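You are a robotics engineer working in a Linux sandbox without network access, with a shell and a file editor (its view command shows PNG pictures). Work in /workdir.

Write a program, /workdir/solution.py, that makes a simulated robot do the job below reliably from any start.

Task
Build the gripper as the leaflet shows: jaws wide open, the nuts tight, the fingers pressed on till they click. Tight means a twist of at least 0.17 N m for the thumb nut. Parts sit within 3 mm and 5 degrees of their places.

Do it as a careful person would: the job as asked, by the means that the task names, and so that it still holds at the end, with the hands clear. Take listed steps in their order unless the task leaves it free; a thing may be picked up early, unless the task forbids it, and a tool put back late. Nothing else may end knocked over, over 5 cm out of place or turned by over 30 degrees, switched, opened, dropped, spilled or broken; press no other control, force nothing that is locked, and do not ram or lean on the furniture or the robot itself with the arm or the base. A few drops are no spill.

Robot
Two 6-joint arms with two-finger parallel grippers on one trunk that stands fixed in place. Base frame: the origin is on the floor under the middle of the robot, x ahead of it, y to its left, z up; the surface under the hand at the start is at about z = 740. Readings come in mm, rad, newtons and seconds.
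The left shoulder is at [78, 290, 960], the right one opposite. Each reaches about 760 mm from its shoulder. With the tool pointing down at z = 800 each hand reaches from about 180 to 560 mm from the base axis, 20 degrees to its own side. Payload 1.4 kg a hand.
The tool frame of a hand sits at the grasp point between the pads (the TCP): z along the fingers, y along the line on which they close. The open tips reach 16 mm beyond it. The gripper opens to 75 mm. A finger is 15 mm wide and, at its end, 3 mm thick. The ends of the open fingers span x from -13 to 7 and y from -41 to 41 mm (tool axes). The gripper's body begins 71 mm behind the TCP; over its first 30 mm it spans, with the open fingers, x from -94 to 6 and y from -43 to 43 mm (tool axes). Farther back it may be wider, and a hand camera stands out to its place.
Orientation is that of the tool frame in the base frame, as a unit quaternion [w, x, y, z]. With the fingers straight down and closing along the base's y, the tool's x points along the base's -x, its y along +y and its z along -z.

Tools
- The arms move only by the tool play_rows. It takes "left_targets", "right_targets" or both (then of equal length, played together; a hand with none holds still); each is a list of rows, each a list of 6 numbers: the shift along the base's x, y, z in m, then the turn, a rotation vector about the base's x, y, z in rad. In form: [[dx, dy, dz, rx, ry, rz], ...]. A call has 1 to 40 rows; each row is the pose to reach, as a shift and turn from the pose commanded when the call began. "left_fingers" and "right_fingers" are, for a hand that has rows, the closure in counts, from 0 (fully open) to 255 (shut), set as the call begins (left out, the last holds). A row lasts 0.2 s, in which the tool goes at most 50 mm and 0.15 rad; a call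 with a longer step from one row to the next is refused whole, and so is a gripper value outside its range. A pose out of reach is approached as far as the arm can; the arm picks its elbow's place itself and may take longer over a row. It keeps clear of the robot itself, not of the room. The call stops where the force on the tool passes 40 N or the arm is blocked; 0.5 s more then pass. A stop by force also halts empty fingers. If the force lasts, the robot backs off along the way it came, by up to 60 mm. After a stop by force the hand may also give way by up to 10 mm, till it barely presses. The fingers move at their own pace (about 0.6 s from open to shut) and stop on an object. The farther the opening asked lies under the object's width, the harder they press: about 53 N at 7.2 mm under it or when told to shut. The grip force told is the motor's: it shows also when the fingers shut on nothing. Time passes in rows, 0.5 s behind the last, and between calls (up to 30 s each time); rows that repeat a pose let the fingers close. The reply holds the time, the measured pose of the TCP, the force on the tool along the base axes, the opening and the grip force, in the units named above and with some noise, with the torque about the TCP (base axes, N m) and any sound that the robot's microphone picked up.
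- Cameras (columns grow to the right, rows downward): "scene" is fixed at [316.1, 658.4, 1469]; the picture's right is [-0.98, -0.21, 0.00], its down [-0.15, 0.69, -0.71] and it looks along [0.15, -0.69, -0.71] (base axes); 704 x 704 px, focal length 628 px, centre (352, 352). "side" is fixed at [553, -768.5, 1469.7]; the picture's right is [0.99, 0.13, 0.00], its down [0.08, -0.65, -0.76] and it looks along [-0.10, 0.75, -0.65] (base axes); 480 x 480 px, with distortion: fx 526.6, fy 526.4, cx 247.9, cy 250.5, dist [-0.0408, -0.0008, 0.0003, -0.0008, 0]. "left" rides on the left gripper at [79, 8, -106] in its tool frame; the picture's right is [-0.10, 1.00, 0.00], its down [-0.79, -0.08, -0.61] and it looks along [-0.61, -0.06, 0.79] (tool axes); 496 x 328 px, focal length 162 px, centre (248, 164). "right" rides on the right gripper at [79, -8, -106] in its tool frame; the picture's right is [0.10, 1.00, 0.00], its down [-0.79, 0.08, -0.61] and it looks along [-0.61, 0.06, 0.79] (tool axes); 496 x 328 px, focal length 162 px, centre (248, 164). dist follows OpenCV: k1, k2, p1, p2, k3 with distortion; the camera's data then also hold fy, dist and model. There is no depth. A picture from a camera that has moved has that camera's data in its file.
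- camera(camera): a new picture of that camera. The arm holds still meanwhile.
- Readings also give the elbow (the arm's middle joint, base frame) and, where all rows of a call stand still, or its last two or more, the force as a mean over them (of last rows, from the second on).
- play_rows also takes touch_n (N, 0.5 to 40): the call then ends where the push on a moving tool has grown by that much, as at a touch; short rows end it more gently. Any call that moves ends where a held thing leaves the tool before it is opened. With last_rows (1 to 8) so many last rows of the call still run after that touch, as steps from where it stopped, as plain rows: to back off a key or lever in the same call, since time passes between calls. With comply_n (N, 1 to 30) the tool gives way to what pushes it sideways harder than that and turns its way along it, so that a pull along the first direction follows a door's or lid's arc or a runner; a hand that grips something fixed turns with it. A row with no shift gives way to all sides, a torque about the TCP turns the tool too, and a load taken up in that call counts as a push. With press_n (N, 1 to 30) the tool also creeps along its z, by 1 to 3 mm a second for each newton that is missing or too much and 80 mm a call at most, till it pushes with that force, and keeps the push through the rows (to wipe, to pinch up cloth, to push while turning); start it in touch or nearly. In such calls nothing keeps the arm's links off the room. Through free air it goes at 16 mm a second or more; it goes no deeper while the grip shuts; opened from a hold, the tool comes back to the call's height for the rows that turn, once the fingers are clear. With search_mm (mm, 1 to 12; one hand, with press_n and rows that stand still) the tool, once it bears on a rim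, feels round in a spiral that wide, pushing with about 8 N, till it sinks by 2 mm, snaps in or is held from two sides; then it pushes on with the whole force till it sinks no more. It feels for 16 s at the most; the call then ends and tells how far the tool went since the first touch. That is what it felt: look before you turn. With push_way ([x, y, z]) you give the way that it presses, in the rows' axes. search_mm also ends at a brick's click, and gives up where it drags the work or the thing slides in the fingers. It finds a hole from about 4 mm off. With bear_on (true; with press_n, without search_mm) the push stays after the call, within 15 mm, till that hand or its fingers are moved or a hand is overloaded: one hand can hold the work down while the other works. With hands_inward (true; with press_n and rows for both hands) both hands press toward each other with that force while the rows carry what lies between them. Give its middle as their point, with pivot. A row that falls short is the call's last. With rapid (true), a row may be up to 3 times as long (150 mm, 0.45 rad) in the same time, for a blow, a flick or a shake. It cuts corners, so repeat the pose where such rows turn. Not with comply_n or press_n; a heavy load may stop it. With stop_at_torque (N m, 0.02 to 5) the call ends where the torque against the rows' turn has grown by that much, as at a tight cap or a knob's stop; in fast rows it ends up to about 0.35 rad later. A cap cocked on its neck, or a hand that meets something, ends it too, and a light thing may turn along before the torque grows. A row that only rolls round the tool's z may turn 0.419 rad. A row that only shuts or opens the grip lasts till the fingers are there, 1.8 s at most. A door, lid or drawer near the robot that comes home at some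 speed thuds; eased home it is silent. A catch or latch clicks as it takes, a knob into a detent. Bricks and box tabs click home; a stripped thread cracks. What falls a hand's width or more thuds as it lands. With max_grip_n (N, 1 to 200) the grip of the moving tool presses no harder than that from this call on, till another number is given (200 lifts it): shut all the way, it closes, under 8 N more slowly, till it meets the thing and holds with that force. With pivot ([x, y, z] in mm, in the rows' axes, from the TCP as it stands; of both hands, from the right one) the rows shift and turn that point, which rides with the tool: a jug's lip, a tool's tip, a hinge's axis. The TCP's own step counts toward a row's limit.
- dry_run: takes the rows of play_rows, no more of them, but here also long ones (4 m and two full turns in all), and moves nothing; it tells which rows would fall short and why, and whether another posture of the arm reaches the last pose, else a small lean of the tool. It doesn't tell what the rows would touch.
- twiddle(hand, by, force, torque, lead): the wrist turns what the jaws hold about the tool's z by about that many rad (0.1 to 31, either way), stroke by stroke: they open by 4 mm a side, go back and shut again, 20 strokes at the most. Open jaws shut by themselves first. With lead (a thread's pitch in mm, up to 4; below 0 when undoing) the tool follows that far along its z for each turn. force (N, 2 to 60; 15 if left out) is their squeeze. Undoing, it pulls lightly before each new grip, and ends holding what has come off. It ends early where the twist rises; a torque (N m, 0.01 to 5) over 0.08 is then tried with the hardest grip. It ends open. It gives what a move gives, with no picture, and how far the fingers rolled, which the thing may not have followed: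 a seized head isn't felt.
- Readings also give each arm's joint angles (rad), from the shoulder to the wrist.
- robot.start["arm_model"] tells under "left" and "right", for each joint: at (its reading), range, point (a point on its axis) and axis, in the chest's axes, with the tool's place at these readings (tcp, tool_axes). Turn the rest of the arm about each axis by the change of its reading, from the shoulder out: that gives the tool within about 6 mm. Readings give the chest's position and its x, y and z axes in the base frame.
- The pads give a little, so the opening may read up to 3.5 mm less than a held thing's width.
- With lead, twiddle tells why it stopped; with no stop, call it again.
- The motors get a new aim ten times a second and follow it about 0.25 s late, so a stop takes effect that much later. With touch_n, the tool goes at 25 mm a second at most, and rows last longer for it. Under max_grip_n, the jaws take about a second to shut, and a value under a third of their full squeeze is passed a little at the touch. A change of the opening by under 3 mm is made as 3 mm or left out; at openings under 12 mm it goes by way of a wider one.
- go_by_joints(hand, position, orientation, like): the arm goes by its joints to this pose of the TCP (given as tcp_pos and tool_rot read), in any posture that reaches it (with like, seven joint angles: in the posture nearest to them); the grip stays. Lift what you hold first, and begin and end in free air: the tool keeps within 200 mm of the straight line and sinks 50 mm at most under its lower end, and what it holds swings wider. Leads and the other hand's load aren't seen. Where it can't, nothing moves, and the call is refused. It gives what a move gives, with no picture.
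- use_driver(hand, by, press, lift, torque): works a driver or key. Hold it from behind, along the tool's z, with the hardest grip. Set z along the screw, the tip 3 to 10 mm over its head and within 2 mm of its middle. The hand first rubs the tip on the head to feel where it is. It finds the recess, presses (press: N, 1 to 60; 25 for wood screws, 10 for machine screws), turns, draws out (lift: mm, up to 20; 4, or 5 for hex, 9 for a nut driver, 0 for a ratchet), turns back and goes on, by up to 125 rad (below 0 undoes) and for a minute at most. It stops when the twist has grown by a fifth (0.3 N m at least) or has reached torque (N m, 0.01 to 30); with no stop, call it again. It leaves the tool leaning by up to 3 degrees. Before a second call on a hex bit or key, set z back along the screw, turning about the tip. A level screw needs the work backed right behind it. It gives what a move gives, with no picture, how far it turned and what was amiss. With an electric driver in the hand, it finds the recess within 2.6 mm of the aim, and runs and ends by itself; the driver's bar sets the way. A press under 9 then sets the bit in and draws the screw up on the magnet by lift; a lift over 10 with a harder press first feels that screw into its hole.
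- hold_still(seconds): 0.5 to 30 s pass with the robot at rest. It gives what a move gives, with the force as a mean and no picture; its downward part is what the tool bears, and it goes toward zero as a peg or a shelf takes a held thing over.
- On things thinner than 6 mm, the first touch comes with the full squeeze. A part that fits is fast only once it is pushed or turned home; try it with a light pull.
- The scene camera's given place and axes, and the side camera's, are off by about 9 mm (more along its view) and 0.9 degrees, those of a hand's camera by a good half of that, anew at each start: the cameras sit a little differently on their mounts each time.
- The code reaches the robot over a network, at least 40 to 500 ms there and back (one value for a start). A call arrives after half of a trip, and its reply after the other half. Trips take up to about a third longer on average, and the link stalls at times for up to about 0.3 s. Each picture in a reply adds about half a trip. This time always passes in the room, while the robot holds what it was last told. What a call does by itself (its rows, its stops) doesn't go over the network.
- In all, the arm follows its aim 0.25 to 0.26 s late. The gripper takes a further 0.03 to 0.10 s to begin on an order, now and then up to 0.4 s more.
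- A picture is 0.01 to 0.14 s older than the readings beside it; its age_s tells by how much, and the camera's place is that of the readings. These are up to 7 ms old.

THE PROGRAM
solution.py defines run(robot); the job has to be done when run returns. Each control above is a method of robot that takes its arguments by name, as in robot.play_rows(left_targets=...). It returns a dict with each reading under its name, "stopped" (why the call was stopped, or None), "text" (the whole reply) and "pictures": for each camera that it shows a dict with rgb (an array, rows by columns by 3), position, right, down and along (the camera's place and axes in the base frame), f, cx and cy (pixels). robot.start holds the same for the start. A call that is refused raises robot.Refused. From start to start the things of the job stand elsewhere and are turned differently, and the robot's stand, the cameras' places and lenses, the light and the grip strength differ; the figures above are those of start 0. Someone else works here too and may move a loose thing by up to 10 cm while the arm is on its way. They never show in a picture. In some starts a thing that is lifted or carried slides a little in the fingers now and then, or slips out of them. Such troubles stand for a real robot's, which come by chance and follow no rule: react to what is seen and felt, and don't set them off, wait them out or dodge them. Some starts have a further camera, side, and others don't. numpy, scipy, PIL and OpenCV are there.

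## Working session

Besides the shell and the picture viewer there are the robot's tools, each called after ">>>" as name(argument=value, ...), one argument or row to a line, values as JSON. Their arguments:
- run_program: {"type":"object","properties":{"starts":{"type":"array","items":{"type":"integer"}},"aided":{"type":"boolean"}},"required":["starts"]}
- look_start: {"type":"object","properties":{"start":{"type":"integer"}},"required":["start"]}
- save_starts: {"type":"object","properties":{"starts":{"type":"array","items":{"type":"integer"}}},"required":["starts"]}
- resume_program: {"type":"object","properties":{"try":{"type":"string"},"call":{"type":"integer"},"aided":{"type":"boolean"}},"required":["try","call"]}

Start 0 reads:
time_s: 0.0
left_tcp_pos: [301.1, 145.9, 992.0]
left_tool_rot: [0.004, 0.007, 1.0, 0.003]
left_ft_force: [0.9, -0.5, -0.4]
left_ft_torque: [0.02, -0.03, -0.02]
left_grip_width: 75.0
left_finger_force: 0.2
left_joint angles: [0.503, 0.195, 0.0, 1.56, 1.381, 1.581, 0.489]
left_elbow: [123.0, 266.0, 1219.0]
right_tcp_pos: [261.6, -466.4, 953.2]
right_tool_rot: [-0.003, 0.007, 1.0, -0.004]
right_ft_force: [0.2, -0.5, 1.2]
right_ft_torque: [0.01, 0.0, 0.01]
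right_grip_width: 75.0
right_finger_force: 0.0
right_joint angles: [-0.592, 0.103, 0.0, 1.824, 1.216, 1.58, -0.578]
right_elbow: [99.0, -326.1, 1222.9]
chest position: [0.1, 0.1, 959.9]
chest axes: [[1.0, -0.0004, 0.0], [0.0004, 1.0, 0.0], [0.0, 0.0, 1.0]]
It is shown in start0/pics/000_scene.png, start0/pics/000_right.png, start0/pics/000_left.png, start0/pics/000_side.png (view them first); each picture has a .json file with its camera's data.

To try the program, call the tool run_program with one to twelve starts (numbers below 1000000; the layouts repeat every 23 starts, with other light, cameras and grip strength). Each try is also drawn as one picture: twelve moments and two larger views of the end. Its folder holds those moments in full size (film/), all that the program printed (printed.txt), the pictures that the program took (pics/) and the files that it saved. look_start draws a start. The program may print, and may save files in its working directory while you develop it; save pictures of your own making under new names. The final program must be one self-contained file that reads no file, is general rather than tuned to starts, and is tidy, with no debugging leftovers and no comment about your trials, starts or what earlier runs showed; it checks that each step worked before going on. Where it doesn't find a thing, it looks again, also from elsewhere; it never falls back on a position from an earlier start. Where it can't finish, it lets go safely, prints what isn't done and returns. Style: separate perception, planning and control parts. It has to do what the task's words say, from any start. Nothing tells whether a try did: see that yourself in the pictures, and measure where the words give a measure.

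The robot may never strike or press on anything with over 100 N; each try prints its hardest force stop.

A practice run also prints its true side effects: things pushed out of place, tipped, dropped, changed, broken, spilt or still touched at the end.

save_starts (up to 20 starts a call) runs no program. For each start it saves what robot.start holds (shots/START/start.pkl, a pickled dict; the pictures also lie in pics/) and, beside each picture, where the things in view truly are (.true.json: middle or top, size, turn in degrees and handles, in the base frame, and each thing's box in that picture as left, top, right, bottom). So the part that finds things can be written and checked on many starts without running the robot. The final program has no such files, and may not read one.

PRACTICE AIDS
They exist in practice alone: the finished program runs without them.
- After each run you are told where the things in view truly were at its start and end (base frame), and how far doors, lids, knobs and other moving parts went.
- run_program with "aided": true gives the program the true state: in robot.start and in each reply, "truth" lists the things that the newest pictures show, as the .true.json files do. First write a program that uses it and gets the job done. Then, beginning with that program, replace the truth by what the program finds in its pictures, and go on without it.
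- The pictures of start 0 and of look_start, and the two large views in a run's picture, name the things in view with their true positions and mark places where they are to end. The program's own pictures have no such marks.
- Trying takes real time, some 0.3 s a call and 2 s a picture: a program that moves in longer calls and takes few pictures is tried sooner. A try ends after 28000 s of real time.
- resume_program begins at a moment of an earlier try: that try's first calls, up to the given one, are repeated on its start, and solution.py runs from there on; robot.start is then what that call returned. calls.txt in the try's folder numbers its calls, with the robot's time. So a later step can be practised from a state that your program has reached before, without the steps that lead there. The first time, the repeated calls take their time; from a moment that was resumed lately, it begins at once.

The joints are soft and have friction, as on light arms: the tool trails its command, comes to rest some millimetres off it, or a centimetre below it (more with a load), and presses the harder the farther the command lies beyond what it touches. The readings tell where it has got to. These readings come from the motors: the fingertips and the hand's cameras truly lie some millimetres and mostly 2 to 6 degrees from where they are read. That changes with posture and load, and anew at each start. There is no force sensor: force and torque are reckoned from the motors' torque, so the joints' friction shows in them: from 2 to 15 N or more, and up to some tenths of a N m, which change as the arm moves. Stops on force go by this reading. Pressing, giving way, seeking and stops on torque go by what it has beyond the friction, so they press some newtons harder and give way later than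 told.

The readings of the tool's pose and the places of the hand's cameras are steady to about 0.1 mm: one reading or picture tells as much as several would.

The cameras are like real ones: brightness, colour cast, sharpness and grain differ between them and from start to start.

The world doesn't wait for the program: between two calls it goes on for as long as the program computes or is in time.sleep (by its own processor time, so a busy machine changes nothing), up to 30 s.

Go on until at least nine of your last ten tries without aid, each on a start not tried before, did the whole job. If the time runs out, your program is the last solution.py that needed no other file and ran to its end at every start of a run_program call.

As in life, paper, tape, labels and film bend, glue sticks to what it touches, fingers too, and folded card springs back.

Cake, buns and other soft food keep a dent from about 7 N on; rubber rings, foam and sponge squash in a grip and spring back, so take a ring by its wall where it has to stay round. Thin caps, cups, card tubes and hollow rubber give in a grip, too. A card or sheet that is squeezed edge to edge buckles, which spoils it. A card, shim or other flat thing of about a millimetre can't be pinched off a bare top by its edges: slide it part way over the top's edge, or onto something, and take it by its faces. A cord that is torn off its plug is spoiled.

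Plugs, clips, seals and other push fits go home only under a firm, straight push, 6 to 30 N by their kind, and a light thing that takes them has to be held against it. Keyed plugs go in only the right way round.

```bash
cd /workdir; ls -laR . | head -60; nproc; free -g; python3 -V; pip list 2>/dev/null
```

```text
.:
total 16
drwxr-xr-x  4 agent agent 4096 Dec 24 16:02 .
drwxr-xr-x 22 root  root  4096 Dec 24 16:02 ..
drwxr-xr-x  2 agent agent 4096 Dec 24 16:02 pics
drwxr-xr-x  3 agent agent 4096 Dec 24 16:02 start0

./pics:
total 8
drwxr-xr-x 2 agent agent 4096 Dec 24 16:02 .
drwxr-xr-x 4 agent agent 4096 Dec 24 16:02 ..

./start0:
total 12
drwxr-xr-x 3 agent agent 4096 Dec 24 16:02 .
drwxr-xr-x 4 agent agent 4096 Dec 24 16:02 ..
drwxr-xr-x 2 agent agent 4096 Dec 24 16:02 pics

./start0/pics:
total 1452
drwxr-xr-x 2 agent agent   4096 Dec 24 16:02 .
drwxr-xr-x 3 agent agent   4096 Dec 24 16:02 ..
-rw-r--r-- 1 agent agent    197 Jan  1  1970 000_left.json
-rw-r--r-- 1 agent agent 231461 Jan  1  1970 000_left.png
-rw-r--r-- 1 agent agent    198 Jan  1  1970 000_right.json
-rw-r--r-- 1 agent agent 224015 Jan  1  1970 000_right.png
-rw-r--r-- 1 agent agent    197 Jan  1  1970 000_scene.json
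-rw-r--r-- 1 agent agent 637963 Jan  1  1970 000_scene.png
-rw-r--r-- 1 agent agent    275 Jan  1  1970 000_side.json
-rw-r--r-- 1 agent agent 362334 Jan  1  1970 000_side.png
2
               total        used        free      shared  buff/cache   available
Mem:               3           0           3           0           0           3
Swap:              0           0           0
Python 3.13.15
```

View /workdir/start0/pics/000_scene.png

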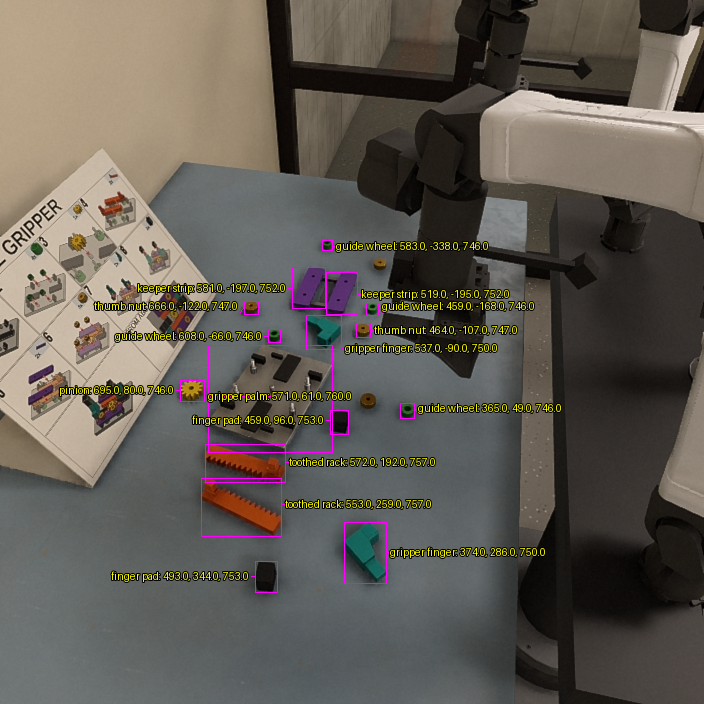

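View /workdir/start0/pics/000_right.png

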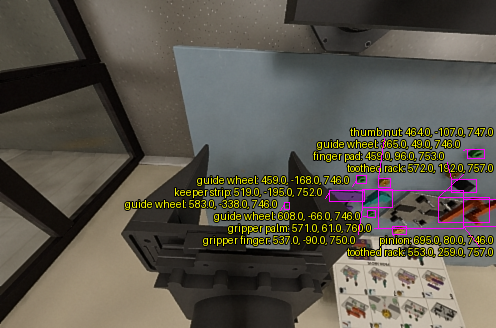

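View /workdir/start0/pics/000_left.png

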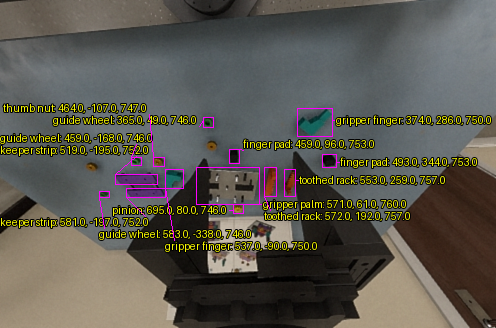

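View /workdir/start0/pics/000_side.png

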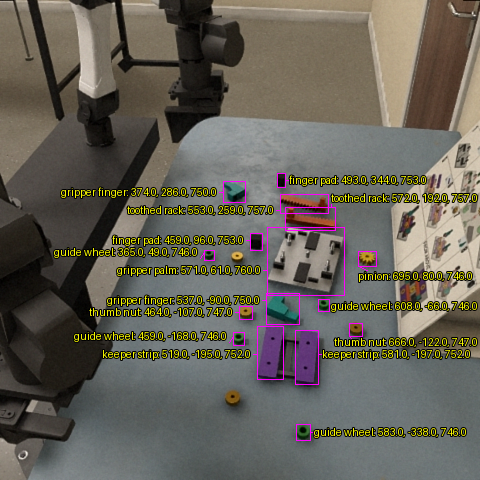

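>>> save_starts(
  starts=[0,1,2,3,4,5,6,7,8,9,10,11,12,13,14,15,16,17,18,19],
)

```text
shots/0: start.pkl, pics/000_scene.true.json, pics/000_right.true.json, pics/000_left.true.json, pics/000_side.true.json
shots/1: start.pkl, pics/000_scene.true.json, pics/000_right.true.json, pics/000_left.true.json, pics/000_side.true.json
shots/2: start.pkl, pics/000_scene.true.json, pics/000_right.true.json, pics/000_left.true.json, pics/000_side.true.json
shots/3: start.pkl, pics/000_scene.true.json, pics/000_right.true.json, pics/000_left.true.json, pics/000_side.true.json
shots/4: start.pkl, pics/000_scene.true.json, pics/000_right.true.json, pics/000_left.true.json, pics/000_side.true.json
shots/5: start.pkl, pics/000_scene.true.json, pics/000_right.true.json, pics/000_left.true.json, pics/000_side.true.json
shots/6: start.pkl, pics/000_scene.true.json, pics/000_right.true.json, pics/000_left.true.json, pics/000_side.true.json
shots/7: start.pkl, pics/000_scene.true.json, pics/000_right.true.json, pics/000_left.true.json, pics/000_side.true.json
shots/8: start.pkl, pics/000_scene.true.json, pics/000_right.true.json, pics/000_left.true.json, pics/000_side.true.json
shots/9: start.pkl, pics/000_scene.true.json, pics/000_right.true.json, pics/000_left.true.json, pics/000_side.true.json
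shots/10: start.pkl, pics/000_scene.true.json, pics/000_right.true.json, pics/000_left.true.json, pics/000_side.true.json
shots/11: start.pkl, pics/000_scene.true.json, pics/000_right.true.json, pics/000_left.true.json, pics/000_side.true.json
shots/12: start.pkl, pics/000_scene.true.json, pics/000_right.true.json, pics/000_left.true.json, pics/000_side.true.json
shots/13: start.pkl, pics/000_scene.true.json, pics/000_right.true.json, pics/000_left.true.json, pics/000_side.true.json
shots/14: start.pkl, pics/000_scene.true.json, pics/000_right.true.json, pics/000_left.true.json, pics/000_side.true.json
shots/15: start.pkl, pics/000_scene.true.json, pics/000_right.true.json, pics/000_left.true.json, pics/000_side.true.json
shots/16: start.pkl, pics/000_scene.true.json, pics/000_right.true.json, pics/000_left.true.json, pics/000_side.true.json
shots/17: start.pkl, pics/000_scene.true.json, pics/000_right.true.json, pics/000_left.true.json, pics/000_side.true.json
shots/18: start.pkl, pics/000_scene.true.json, pics/000_right.true.json, pics/000_left.true.json, pics/000_side.true.json
shots/19: start.pkl, pics/000_scene.true.json, pics/000_right.true.json, pics/000_left.true.json, pics/000_side.true.json
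```

```bash
cd /workdir; ls shots/0/pics; cat shots/0/pics/000_scene.true.json; echo; python3 -c "
import pickle
s=pickle.load(open('shots/0/start.pkl','rb'))
for k,v in s.items():
    if k=='pictures':
        for c,p in v.items(): print(c,{a:(b if a!='rgb' else b.shape) for a,b in p.items()})
    else: print(k,':',v)
"
```

```text
000_left.json
000_left.png
000_left.true.json
000_right.json
000_right.png
000_right.true.json
000_scene.json
000_scene.png
000_scene.true.json
000_side.json
000_side.png
000_side.true.json
{"time_s": 0.0, "things": [{"name": "gripper palm", "centre": [571.0, 61.0, 760.0], "size": [176.0, 124.0, 40.0], "yaw": -100.0, "tilt": 0, "foot_top_z": [740.0, 780.0], "box": [208, 345, 332, 452]}, {"name": "pinion", "centre": [695.0, 80.0, 746.0], "size": [35.0, 35.0, 12.0], "yaw": -32.0, "tilt": 0, "foot_top_z": [740.0, 752.0], "box": [180, 380, 204, 401]}, {"name": "toothed rack", "centre": [572.0, 192.0, 757.0], "size": [112.0, 24.0, 35.0], "yaw": -7.0, "tilt": 0, "foot_top_z": [740.0, 775.0], "box": [205, 444, 285, 482]}, {"name": "finger pad", "centre": [493.0, 344.0, 753.0], "size": [20.0, 24.0, 27.0], "yaw": -174.0, "tilt": 0, "foot_top_z": [740.0, 767.0], "box": [255, 561, 277, 592]}, {"name": "keeper strip", "centre": [519.0, -195.0, 752.0], "size": [108.0, 31.0, 6.0], "yaw": -92.0, "tilt": 0, "foot_top_z": [749.0, 755.0], "box": [326, 272, 357, 314]}, {"name": "toothed rack", "centre": [553.0, 259.0, 757.0], "size": [112.0, 24.0, 35.0], "yaw": 165.0, "tilt": 0, "foot_top_z": [740.0, 775.0], "box": [201, 478, 281, 536]}, {"name": "finger pad", "centre": [459.0, 96.0, 753.0], "size": [20.0, 24.0, 27.0], "yaw": -89.0, "tilt": 0, "foot_top_z": [740.0, 767.0], "box": [330, 410, 348, 434]}, {"name": "keeper strip", "centre": [581.0, -197.0, 752.0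], "size": [108.0, 31.0, 6.0], "yaw": -92.0, "tilt": 0, "foot_top_z": [749.0, 755.0], "box": [292, 267, 325, 308]}, {"name": "guide wheel", "centre": [365.0, 49.0, 746.0], "size": [20.0, 20.0, 12.0], "yaw": 28.0, "tilt": 0, "foot_top_z": [740.0, 752.0], "box": [400, 403, 414, 418]}, {"name": "guide wheel", "centre": [583.0, -338.0, 746.0], "size": [20.0, 20.0, 12.0], "yaw": 160.0, "tilt": 0, "foot_top_z": [740.0, 752.0], "box": [322, 240, 332, 250]}, {"name": "guide wheel", "centre": [608.0, -66.0, 746.0], "size": [20.0, 20.0, 12.0], "yaw": -124.0, "tilt": 0, "foot_top_z": [740.0, 752.0], "box": [268, 329, 280, 342]}, {"name": "guide wheel", "centre": [459.0, -168.0, 746.0], "size": [20.0, 20.0, 12.0], "yaw": -89.0, "tilt": 0, "foot_top_z": [740.0, 752.0], "box": [366, 303, 378, 315]}, {"name": "gripper finger", "centre": [374.0, 286.0, 750.0], "size": [20.0, 42.0, 61.0], "yaw": 80.0, "tilt": 90, "foot_top_z": [740.0, 760.0], "box": [344, 522, 386, 583]}, {"name": "gripper finger", "centre": [537.0, -90.0, 750.0], "size": [20.0, 42.0, 61.0], "yaw": -82.0, "tilt": 90, "foot_top_z": [740.0, 760.0], "box": [306, 315, 341, 349]}, {"name": "thumb nut", "centre": [464.0, -107.0, 747.0], "size": [24.0, 24.0, 14.0], "yaw": -32.0, "tilt": 0, "foot_top_z": [740.0, 754.0], "box": [356, 323, 370, 337]}, {"name": "thumb nut", "centre": [666.0, -122.0, 747.0], "size": [24.0, 24.0, 14.0], "yaw": 166.0, "tilt": 0, "foot_top_z": [740.0, 754.0], "box": [244, 301, 258, 314]}]}
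stopped : None
text : time_s: 0.0
left_tcp_pos: [301.1, 145.9, 992.0]
left_tool_rot: [0.004, 0.007, 1.0, 0.003]
left_ft_force: [0.9, -0.5, -0.4]
left_ft_torque: [0.02, -0.03, -0.02]
left_grip_width: 75.0
left_finger_force: 0.2
left_joint angles: [0.503, 0.195, 0.0, 1.56, 1.381, 1.581, 0.489]
left_elbow: [123.0, 266.0, 1219.0]
right_tcp_pos: [261.6, -466.4, 953.2]
right_tool_rot: [-0.003, 0.007, 1.0, -0.004]
right_ft_force: [0.2, -0.5, 1.2]
right_ft_torque: [0.01, 0.0, 0.01]
right_grip_width: 75.0
right_finger_force: 0.0
right_joint angles: [-0.592, 0.103, 0.0, 1.824, 1.216, 1.58, -0.578]
right_elbow: [99.0, -326.1, 1222.9]
chest position: [0.1, 0.1, 959.9]
chest axes: [[1.0, -0.0004, 0.0], [0.0004, 1.0, 0.0], [0.0, 0.0, 1.0]]
time_s : 0.0
left_tcp_pos : [301.1, 145.9, 992.0]
left_tool_rot : [0.004, 0.007, 1.0, 0.003]
left_ft_force : [0.9, -0.5, -0.4]
left_ft_torque : [0.02, -0.03, -0.02]
left_grip_width : 75.0
left_finger_force : 0.2
left_joint angles : [0.503, 0.195, 0.0, 1.56, 1.381, 1.581, 0.489]
left_elbow : [123.0, 266.0, 1219.0]
right_tcp_pos : [261.6, -466.4, 953.2]
right_tool_rot : [-0.003, 0.007, 1.0, -0.004]
right_ft_force : [0.2, -0.5, 1.2]
right_ft_torque : [0.01, 0.0, 0.01]
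right_grip_width : 75.0
right_finger_force : 0.0
right_joint angles : [-0.592, 0.103, 0.0, 1.824, 1.216, 1.58, -0.578]
right_elbow : [99.0, -326.1, 1222.9]
chest position : [0.1, 0.1, 959.9]
chest axes : [[1.0, -0.0004, 0.0], [0.0004, 1.0, 0.0], [0.0, 0.0, 1.0]]
scene {'position': array([ 316.1,  658.4, 1469. ]), 'right': array([-0.9784, -0.2069,  0.    ]), 'down': array([-0.1464,  0.6926, -0.7063]), 'along': array([ 0.1461, -0.6911, -0.7079]), 'f': 628.0, 'cx': 352.0, 'cy': 352.0, 'age_s': 0.035, 'rgb': (704, 704, 3)}
right {'position': array([ 183. , -473.7, 1060.6]), 'right': array([-0.0841,  0.9965, -0.0046]), 'down': array([0.7915, 0.0696, 0.6073]), 'along': array([ 0.6055,  0.0474, -0.7944]), 'f': 162.1, 'cx': 248.0, 'cy': 164.0, 'age_s': 0.047, 'rgb': (328, 496, 3)}
left {'position': array([ 221.1,  153.3, 1097.1]), 'right': array([0.1115, 0.9938, 0.0084]), 'down': array([ 0.7803, -0.0928,  0.6185]), 'along': array([ 0.6154, -0.0624, -0.7857]), 'f': 162.1, 'cx': 248.0, 'cy': 164.0, 'age_s': 0.035, 'rgb': (328, 496, 3)}
side {'position': array([ 553. , -768.5, 1469.7]), 'right': array([0.9915, 0.1304, 0.    ]), 'down': array([ 0.0849, -0.6453, -0.7592]), 'along': array([-0.099 ,  0.7527, -0.6509]), 'f': 526.6, 'cx': 247.9, 'cy': 250.5, 'fy': 526.4, 'dist': array([-0.0408, -0.0008,  0.0003, -0.0008,  0.    ]), 'model': 'radial', 'age_s': 0.044, 'rgb': (480, 480, 3)}
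arm_model : {'left': {'at': [0.50231, 0.19565, 0.0, 1.5605, 1.38125, 1.58057, 0.48799], 'range': [[-2.58309, 3.01942], [-1.53589, 2.05949], [0.0, 0.0], [0.03491, 3.05433], [-1.53589, 1.53589], [0.03491, 3.10669], [-2.05949, 2.05949]], 'point': [[60.0, 300.0, -40.9], [77.5, 290.3, 0.0], [77.5, 290.3, 0.0], [122.5, 265.6, 259.0], [343.2, 144.4, 272.8], [378.1, 125.2, 198.9], [343.8, 144.5, 163.5]], 'axis': [[0.0, 0.0, -1.0], [0.4815, 0.8765, 0.0], [0.0, 0.0, 0.0], [0.4815, 0.8765, 0.0], [0.4815, 0.8765, 0.0], [0.8765, -0.4815, 0.0041], [-0.0083, -0.0066, 0.9999]], 'slides': [False, False, False, False, False, False, False], 'tcp': [300.9, 146.0, 32.1], 'tool_axes': [[-0.9999, 0.0143, -0.0082], [0.0142, 0.9999, 0.0067], [0.0083, 0.0066, -0.9999]]}, 'right': {'at': [-0.59184, 0.10263, 0.0, 1.82457, 1.21615, 1.57917, -0.5784], 'range': [[-2.58309, 3.01942], [-1.53589, 2.05949], [0.0, 0.0], [0.03491, 3.05433], [-1.53589, 1.53589], [0.03491, 3.10669], [-2.05949, 2.05949]], 'point': [[60.0, -300.0, -40.9], [76.6, -311.1, 0.0], [76.6, -311.1, 0.0], [99.0, -326.2, 262.6], [307.0, -466.0, 233.4], [339.6, -488.0, 159.3], [306.6, -466.2, 124.1]], 'axis': [[0.0, 0.0, 1.0], [0.5579, 0.8299, 0.0], [0.0, 0.0, 0.0], [0.5579, 0.8299, 0.0], [0.5579, 0.8299, 0.0], [-0.8299, 0.5579, 0.0017], [-0.0062, -0.0061, -1.0]], 'slides': [False, False, False, False, False, False, False], 'tcp': [261.8, -466.4, -6.7], 'tool_axes': [[-0.9999, 0.0135, 0.0061], [0.0135, 0.9999, -0.0061], [-0.0062, -0.0061, -1.0]]}}
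```

>>> save_starts(
  starts=[20,21,22,23,24,25,26,27,28,29,30,31,32,33,34,35,36,37,38,39],
)

```text
shots/20: start.pkl, pics/000_scene.true.json, pics/000_right.true.json, pics/000_left.true.json, pics/000_side.true.json
shots/21: start.pkl, pics/000_scene.true.json, pics/000_right.true.json, pics/000_left.true.json, pics/000_side.true.json
shots/22: start.pkl, pics/000_scene.true.json, pics/000_right.true.json, pics/000_left.true.json, pics/000_side.true.json
shots/23: start.pkl, pics/000_scene.true.json, pics/000_right.true.json, pics/000_left.true.json, pics/000_side.true.json
shots/24: start.pkl, pics/000_scene.true.json, pics/000_right.true.json, pics/000_left.true.json, pics/000_side.true.json
shots/25: start.pkl, pics/000_scene.true.json, pics/000_right.true.json, pics/000_left.true.json, pics/000_side.true.json
shots/26: start.pkl, pics/000_scene.true.json, pics/000_right.true.json, pics/000_left.true.json, pics/000_side.true.json
shots/27: start.pkl, pics/000_scene.true.json, pics/000_right.true.json, pics/000_left.true.json, pics/000_side.true.json
shots/28: start.pkl, pics/000_scene.true.json, pics/000_right.true.json, pics/000_left.true.json, pics/000_side.true.json
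shots/29: start.pkl, pics/000_scene.true.json, pics/000_right.true.json, pics/000_left.true.json, pics/000_side.true.json
shots/30: start.pkl, pics/000_scene.true.json, pics/000_right.true.json, pics/000_left.true.json, pics/000_side.true.json
shots/31: start.pkl, pics/000_scene.true.json, pics/000_right.true.json, pics/000_left.true.json, pics/000_side.true.json
shots/32: start.pkl, pics/000_scene.true.json, pics/000_right.true.json, pics/000_left.true.json, pics/000_side.true.json
shots/33: start.pkl, pics/000_scene.true.json, pics/000_right.true.json, pics/000_left.true.json, pics/000_side.true.json
shots/34: start.pkl, pics/000_scene.true.json, pics/000_right.true.json, pics/000_left.true.json, pics/000_side.true.json
shots/35: start.pkl, pics/000_scene.true.json, pics/000_right.true.json, pics/000_left.true.json, pics/000_side.true.json
shots/36: start.pkl, pics/000_scene.true.json, pics/000_right.true.json, pics/000_left.true.json, pics/000_side.true.json
shots/37: start.pkl, pics/000_scene.true.json, pics/000_right.true.json, pics/000_left.true.json, pics/000_side.true.json
shots/38: start.pkl, pics/000_scene.true.json, pics/000_right.true.json, pics/000_left.true.json, pics/000_side.true.json
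shots/39: start.pkl, pics/000_scene.true.json, pics/000_right.true.json, pics/000_left.true.json, pics/000_side.true.json
```

```bash
cd /workdir; mkdir -p v; python3 -c "
import pickle, cv2, numpy as np
ims=[]
for i in range(24):
    s=pickle.load(open(f'shots/{i}/start.pkl','rb'))
    p=s['pictures']
    print(i, list(p), [ (c,p[c]['rgb'].shape[:2], round(p[c]['f'])) for c in p], p['scene']['position'], s['left_tcp_pos'], s['right_tcp_pos'], s['chest position'])
    im=p['scene']['rgb'][:,:,::-1]
    im=cv2.resize(im,(500,500),interpolation=cv2.INTER_AREA).copy()
    cv2.putText(im,str(i),(5,25),0,1,(0,0,255),2)
    ims.append(im)
for k in range(2):
    g=np.vstack([np.hstack(ims[k*12+r*4:k*12+r*4+4]) for r in range(3)])
    cv2.imwrite(f'v/scenes{k}.png',g)
"
```

```text
0 ['scene', 'right', 'left', 'side'] [('scene', (704, 704), 628), ('right', (328, 496), 162), ('left', (328, 496), 162), ('side', (480, 480), 527)] [ 316.1  658.4 1469. ] [301.1, 145.9, 992.0] [261.6, -466.4, 953.2] [0.1, 0.1, 959.9]
1 ['scene', 'right', 'left', 'side'] [('scene', (704, 704), 967), ('right', (328, 496), 162), ('left', (328, 496), 162), ('side', (480, 480), 598)] [  794.4 -1021.3  1639.9] [268.5, 454.6, 955.0] [350.8, -178.2, 957.5] [-0.1, 0.0, 960.0]
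2 ['scene', 'right', 'left', 'side'] [('scene', (704, 704), 817), ('right', (328, 496), 162), ('left', (328, 496), 162), ('side', (480, 480), 632)] [ 227.9  601.1 1632.2] [269.9, 457.8, 954.2] [289.0, -164.0, 1000.5] [-0.2, -0.1, 960.0]
3 ['scene', 'right', 'left', 'side'] [('scene', (704, 704), 781), ('right', (328, 496), 162), ('left', (328, 496), 162), ('side', (480, 480), 632)] [ 282.1  828.7 1383.3] [308.7, 121.5, 994.5] [286.5, -168.6, 997.3] [-0.2, 0.1, 960.2]
4 ['scene', 'right', 'left', 'side'] [('scene', (704, 704), 967), ('right', (328, 496), 162), ('left', (328, 496), 162), ('side', (480, 480), 632)] [ 748.6 -687.4 1870.4] [291.7, 165.6, 1027.2] [303.4, -135.7, 993.4] [0.0, -0.1, 959.8]
5 ['scene', 'right', 'left', 'side'] [('scene', (704, 704), 654), ('right', (328, 496), 162), ('left', (328, 496), 162), ('side', (480, 480), 474)] [ 349.1  589.3 1404.7] [262.0, 73.8, 1001.8] [326.4, -219.3, 957.2] [0.0, -0.0, 959.9]
6 ['scene', 'right', 'left', 'side'] [('scene', (704, 704), 642), ('right', (328, 496), 162), ('left', (328, 496), 162), ('side', (480, 480), 443)] [ 372.6 -702.2 1437.3] [301.2, 395.1, 952.7] [310.7, -242.7, 1000.6] [0.2, 0.0, 959.8]
7 ['scene', 'right', 'left', 'side'] [('scene', (704, 704), 774), ('right', (328, 496), 162), ('left', (328, 496), 162), ('side', (480, 480), 593)] [ 765.7 -768.4 1546.6] [265.9, 61.7, 957.2] [287.6, -562.9, 959.5] [-0.1, -0.0, 960.0]
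8 ['scene', 'right', 'left', 'side'] [('scene', (704, 704), 720), ('right', (328, 496), 162), ('left', (328, 496), 162), ('side', (480, 480), 632)] [ 293.5 -832.2 1372.2] [315.0, 114.1, 956.2] [303.1, -135.4, 1001.3] [-0.0, 0.0, 959.8]
9 ['scene', 'right', 'left', 'side'] [('scene', (704, 704), 811), ('right', (328, 496), 162), ('left', (328, 496), 162), ('side', (480, 480), 619)] [ 541.   726.5 1438.2] [300.3, 396.6, 955.9] [342.9, -312.2, 957.7] [0.2, 0.0, 960.1]
10 ['scene', 'right', 'left', 'side'] [('scene', (704, 704), 777), ('right', (328, 496), 162), ('left', (328, 496), 162), ('side', (480, 480), 506)] [ 693.8 -619.9 1435. ] [297.4, 150.6, 1013.4] [307.8, -123.8, 957.1] [0.1, 0.1, 960.0]
11 ['scene', 'right', 'left', 'side'] [('scene', (704, 704), 704), ('right', (328, 496), 162), ('left', (328, 496), 162), ('side', (480, 480), 593)] [ 548.5 -605.2 1528.2] [291.8, 422.3, 1013.5] [302.6, -252.6, 1001.2] [-0.2, 0.1, 959.9]
12 ['scene', 'right', 'left', 'side'] [('scene', (704, 704), 778), ('right', (328, 496), 162), ('left', (328, 496), 162), ('side', (480, 480), 435)] [ 573.7 -526.6 1543.9] [271.0, 454.9, 955.4] [304.8, -129.7, 1005.8] [-0.2, 0.1, 959.9]
13 ['scene', 'right', 'left', 'side'] [('scene', (704, 704), 707), ('right', (328, 496), 162), ('left', (328, 496), 162), ('side', (480, 480), 472)] [ 745.  -368.5 1631.5] [321.0, 82.6, 957.9] [286.3, -170.9, 988.5] [0.0, -0.2, 960.0]
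14 ['scene', 'right', 'left', 'side'] [('scene', (704, 704), 796), ('right', (328, 496), 162), ('left', (328, 496), 162), ('side', (480, 480), 505)] [ 301.8  528.5 1671.7] [277.8, 445.1, 1010.9] [338.3, -201.6, 956.3] [0.1, -0.0, 960.1]
15 ['scene', 'right', 'left', 'side'] [('scene', (704, 704), 826), ('right', (328, 496), 162), ('left', (328, 496), 162), ('side', (480, 480), 406)] [ 585.7 -683.3 1611.9] [307.1, 373.7, 955.5] [335.1, -395.3, 956.2] [0.0, -0.1, 960.1]
16 ['scene', 'right', 'left', 'side'] [('scene', (704, 704), 843), ('right', (328, 496), 162), ('left', (328, 496), 162), ('side', (480, 480), 612)] [ 645.1 -754.5 1403.2] [306.3, 249.4, 988.6] [290.8, -417.5, 954.6] [-0.0, -0.1, 960.1]
17 ['scene', 'right', 'left', 'side'] [('scene', (704, 704), 814), ('right', (328, 496), 162), ('left', (328, 496), 162), ('side', (480, 480), 632)] [ 687.  -434.3 1608.9] [327.3, 220.6, 1001.2] [315.2, -102.8, 957.4] [0.1, 0.1, 960.1]
18 ['scene', 'right', 'left', 'side'] [('scene', (704, 704), 763), ('right', (328, 496), 162), ('left', (328, 496), 162), ('side', (480, 480), 461)] [ 268.3  755.1 1428.6] [312.3, 112.3, 956.5] [248.4, -478.4, 955.0] [0.1, -0.1, 960.0]
19 ['scene', 'right', 'left', 'side'] [('scene', (704, 704), 841), ('right', (328, 496), 162), ('left', (328, 496), 162), ('side', (480, 480), 472)] [ 463.5  628.8 1596.3] [292.1, 417.0, 1002.6] [330.4, -213.7, 957.8] [-0.1, -0.0, 960.1]
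20 ['scene', 'right', 'left', 'side'] [('scene', (704, 704), 862), ('right', (328, 496), 162), ('left', (328, 496), 162), ('side', (480, 480), 560)] [ 252.5 -832.4 1400.3] [261.3, 79.5, 989.0] [333.4, -209.9, 982.7] [0.2, -0.1, 960.0]
21 ['scene', 'right', 'left', 'side'] [('scene', (704, 704), 789), ('right', (328, 496), 162), ('left', (328, 496), 162), ('side', (480, 480), 549)] [ 726.3 -694.7 1518.2] [299.4, 402.6, 958.9] [351.5, -297.3, 957.4] [-0.2, 0.1, 960.0]
22 ['scene', 'right', 'left', 'side'] [('scene', (704, 704), 663), ('right', (328, 496), 162), ('left', (328, 496), 162), ('side', (480, 480), 504)] [ 227.3  545.  1626. ] [272.6, 441.5, 955.3] [303.2, -543.6, 959.6] [0.0, -0.1, 960.2]
23 ['scene', 'right', 'left', 'side'] [('scene', (704, 704), 802), ('right', (328, 496), 162), ('left', (328, 496), 162), ('side', (480, 480), 632)] [ 412.4 -669.2 1587.5] [311.1, 113.6, 995.3] [260.2, -464.0, 1005.1] [-0.1, 0.1, 960.1]
```

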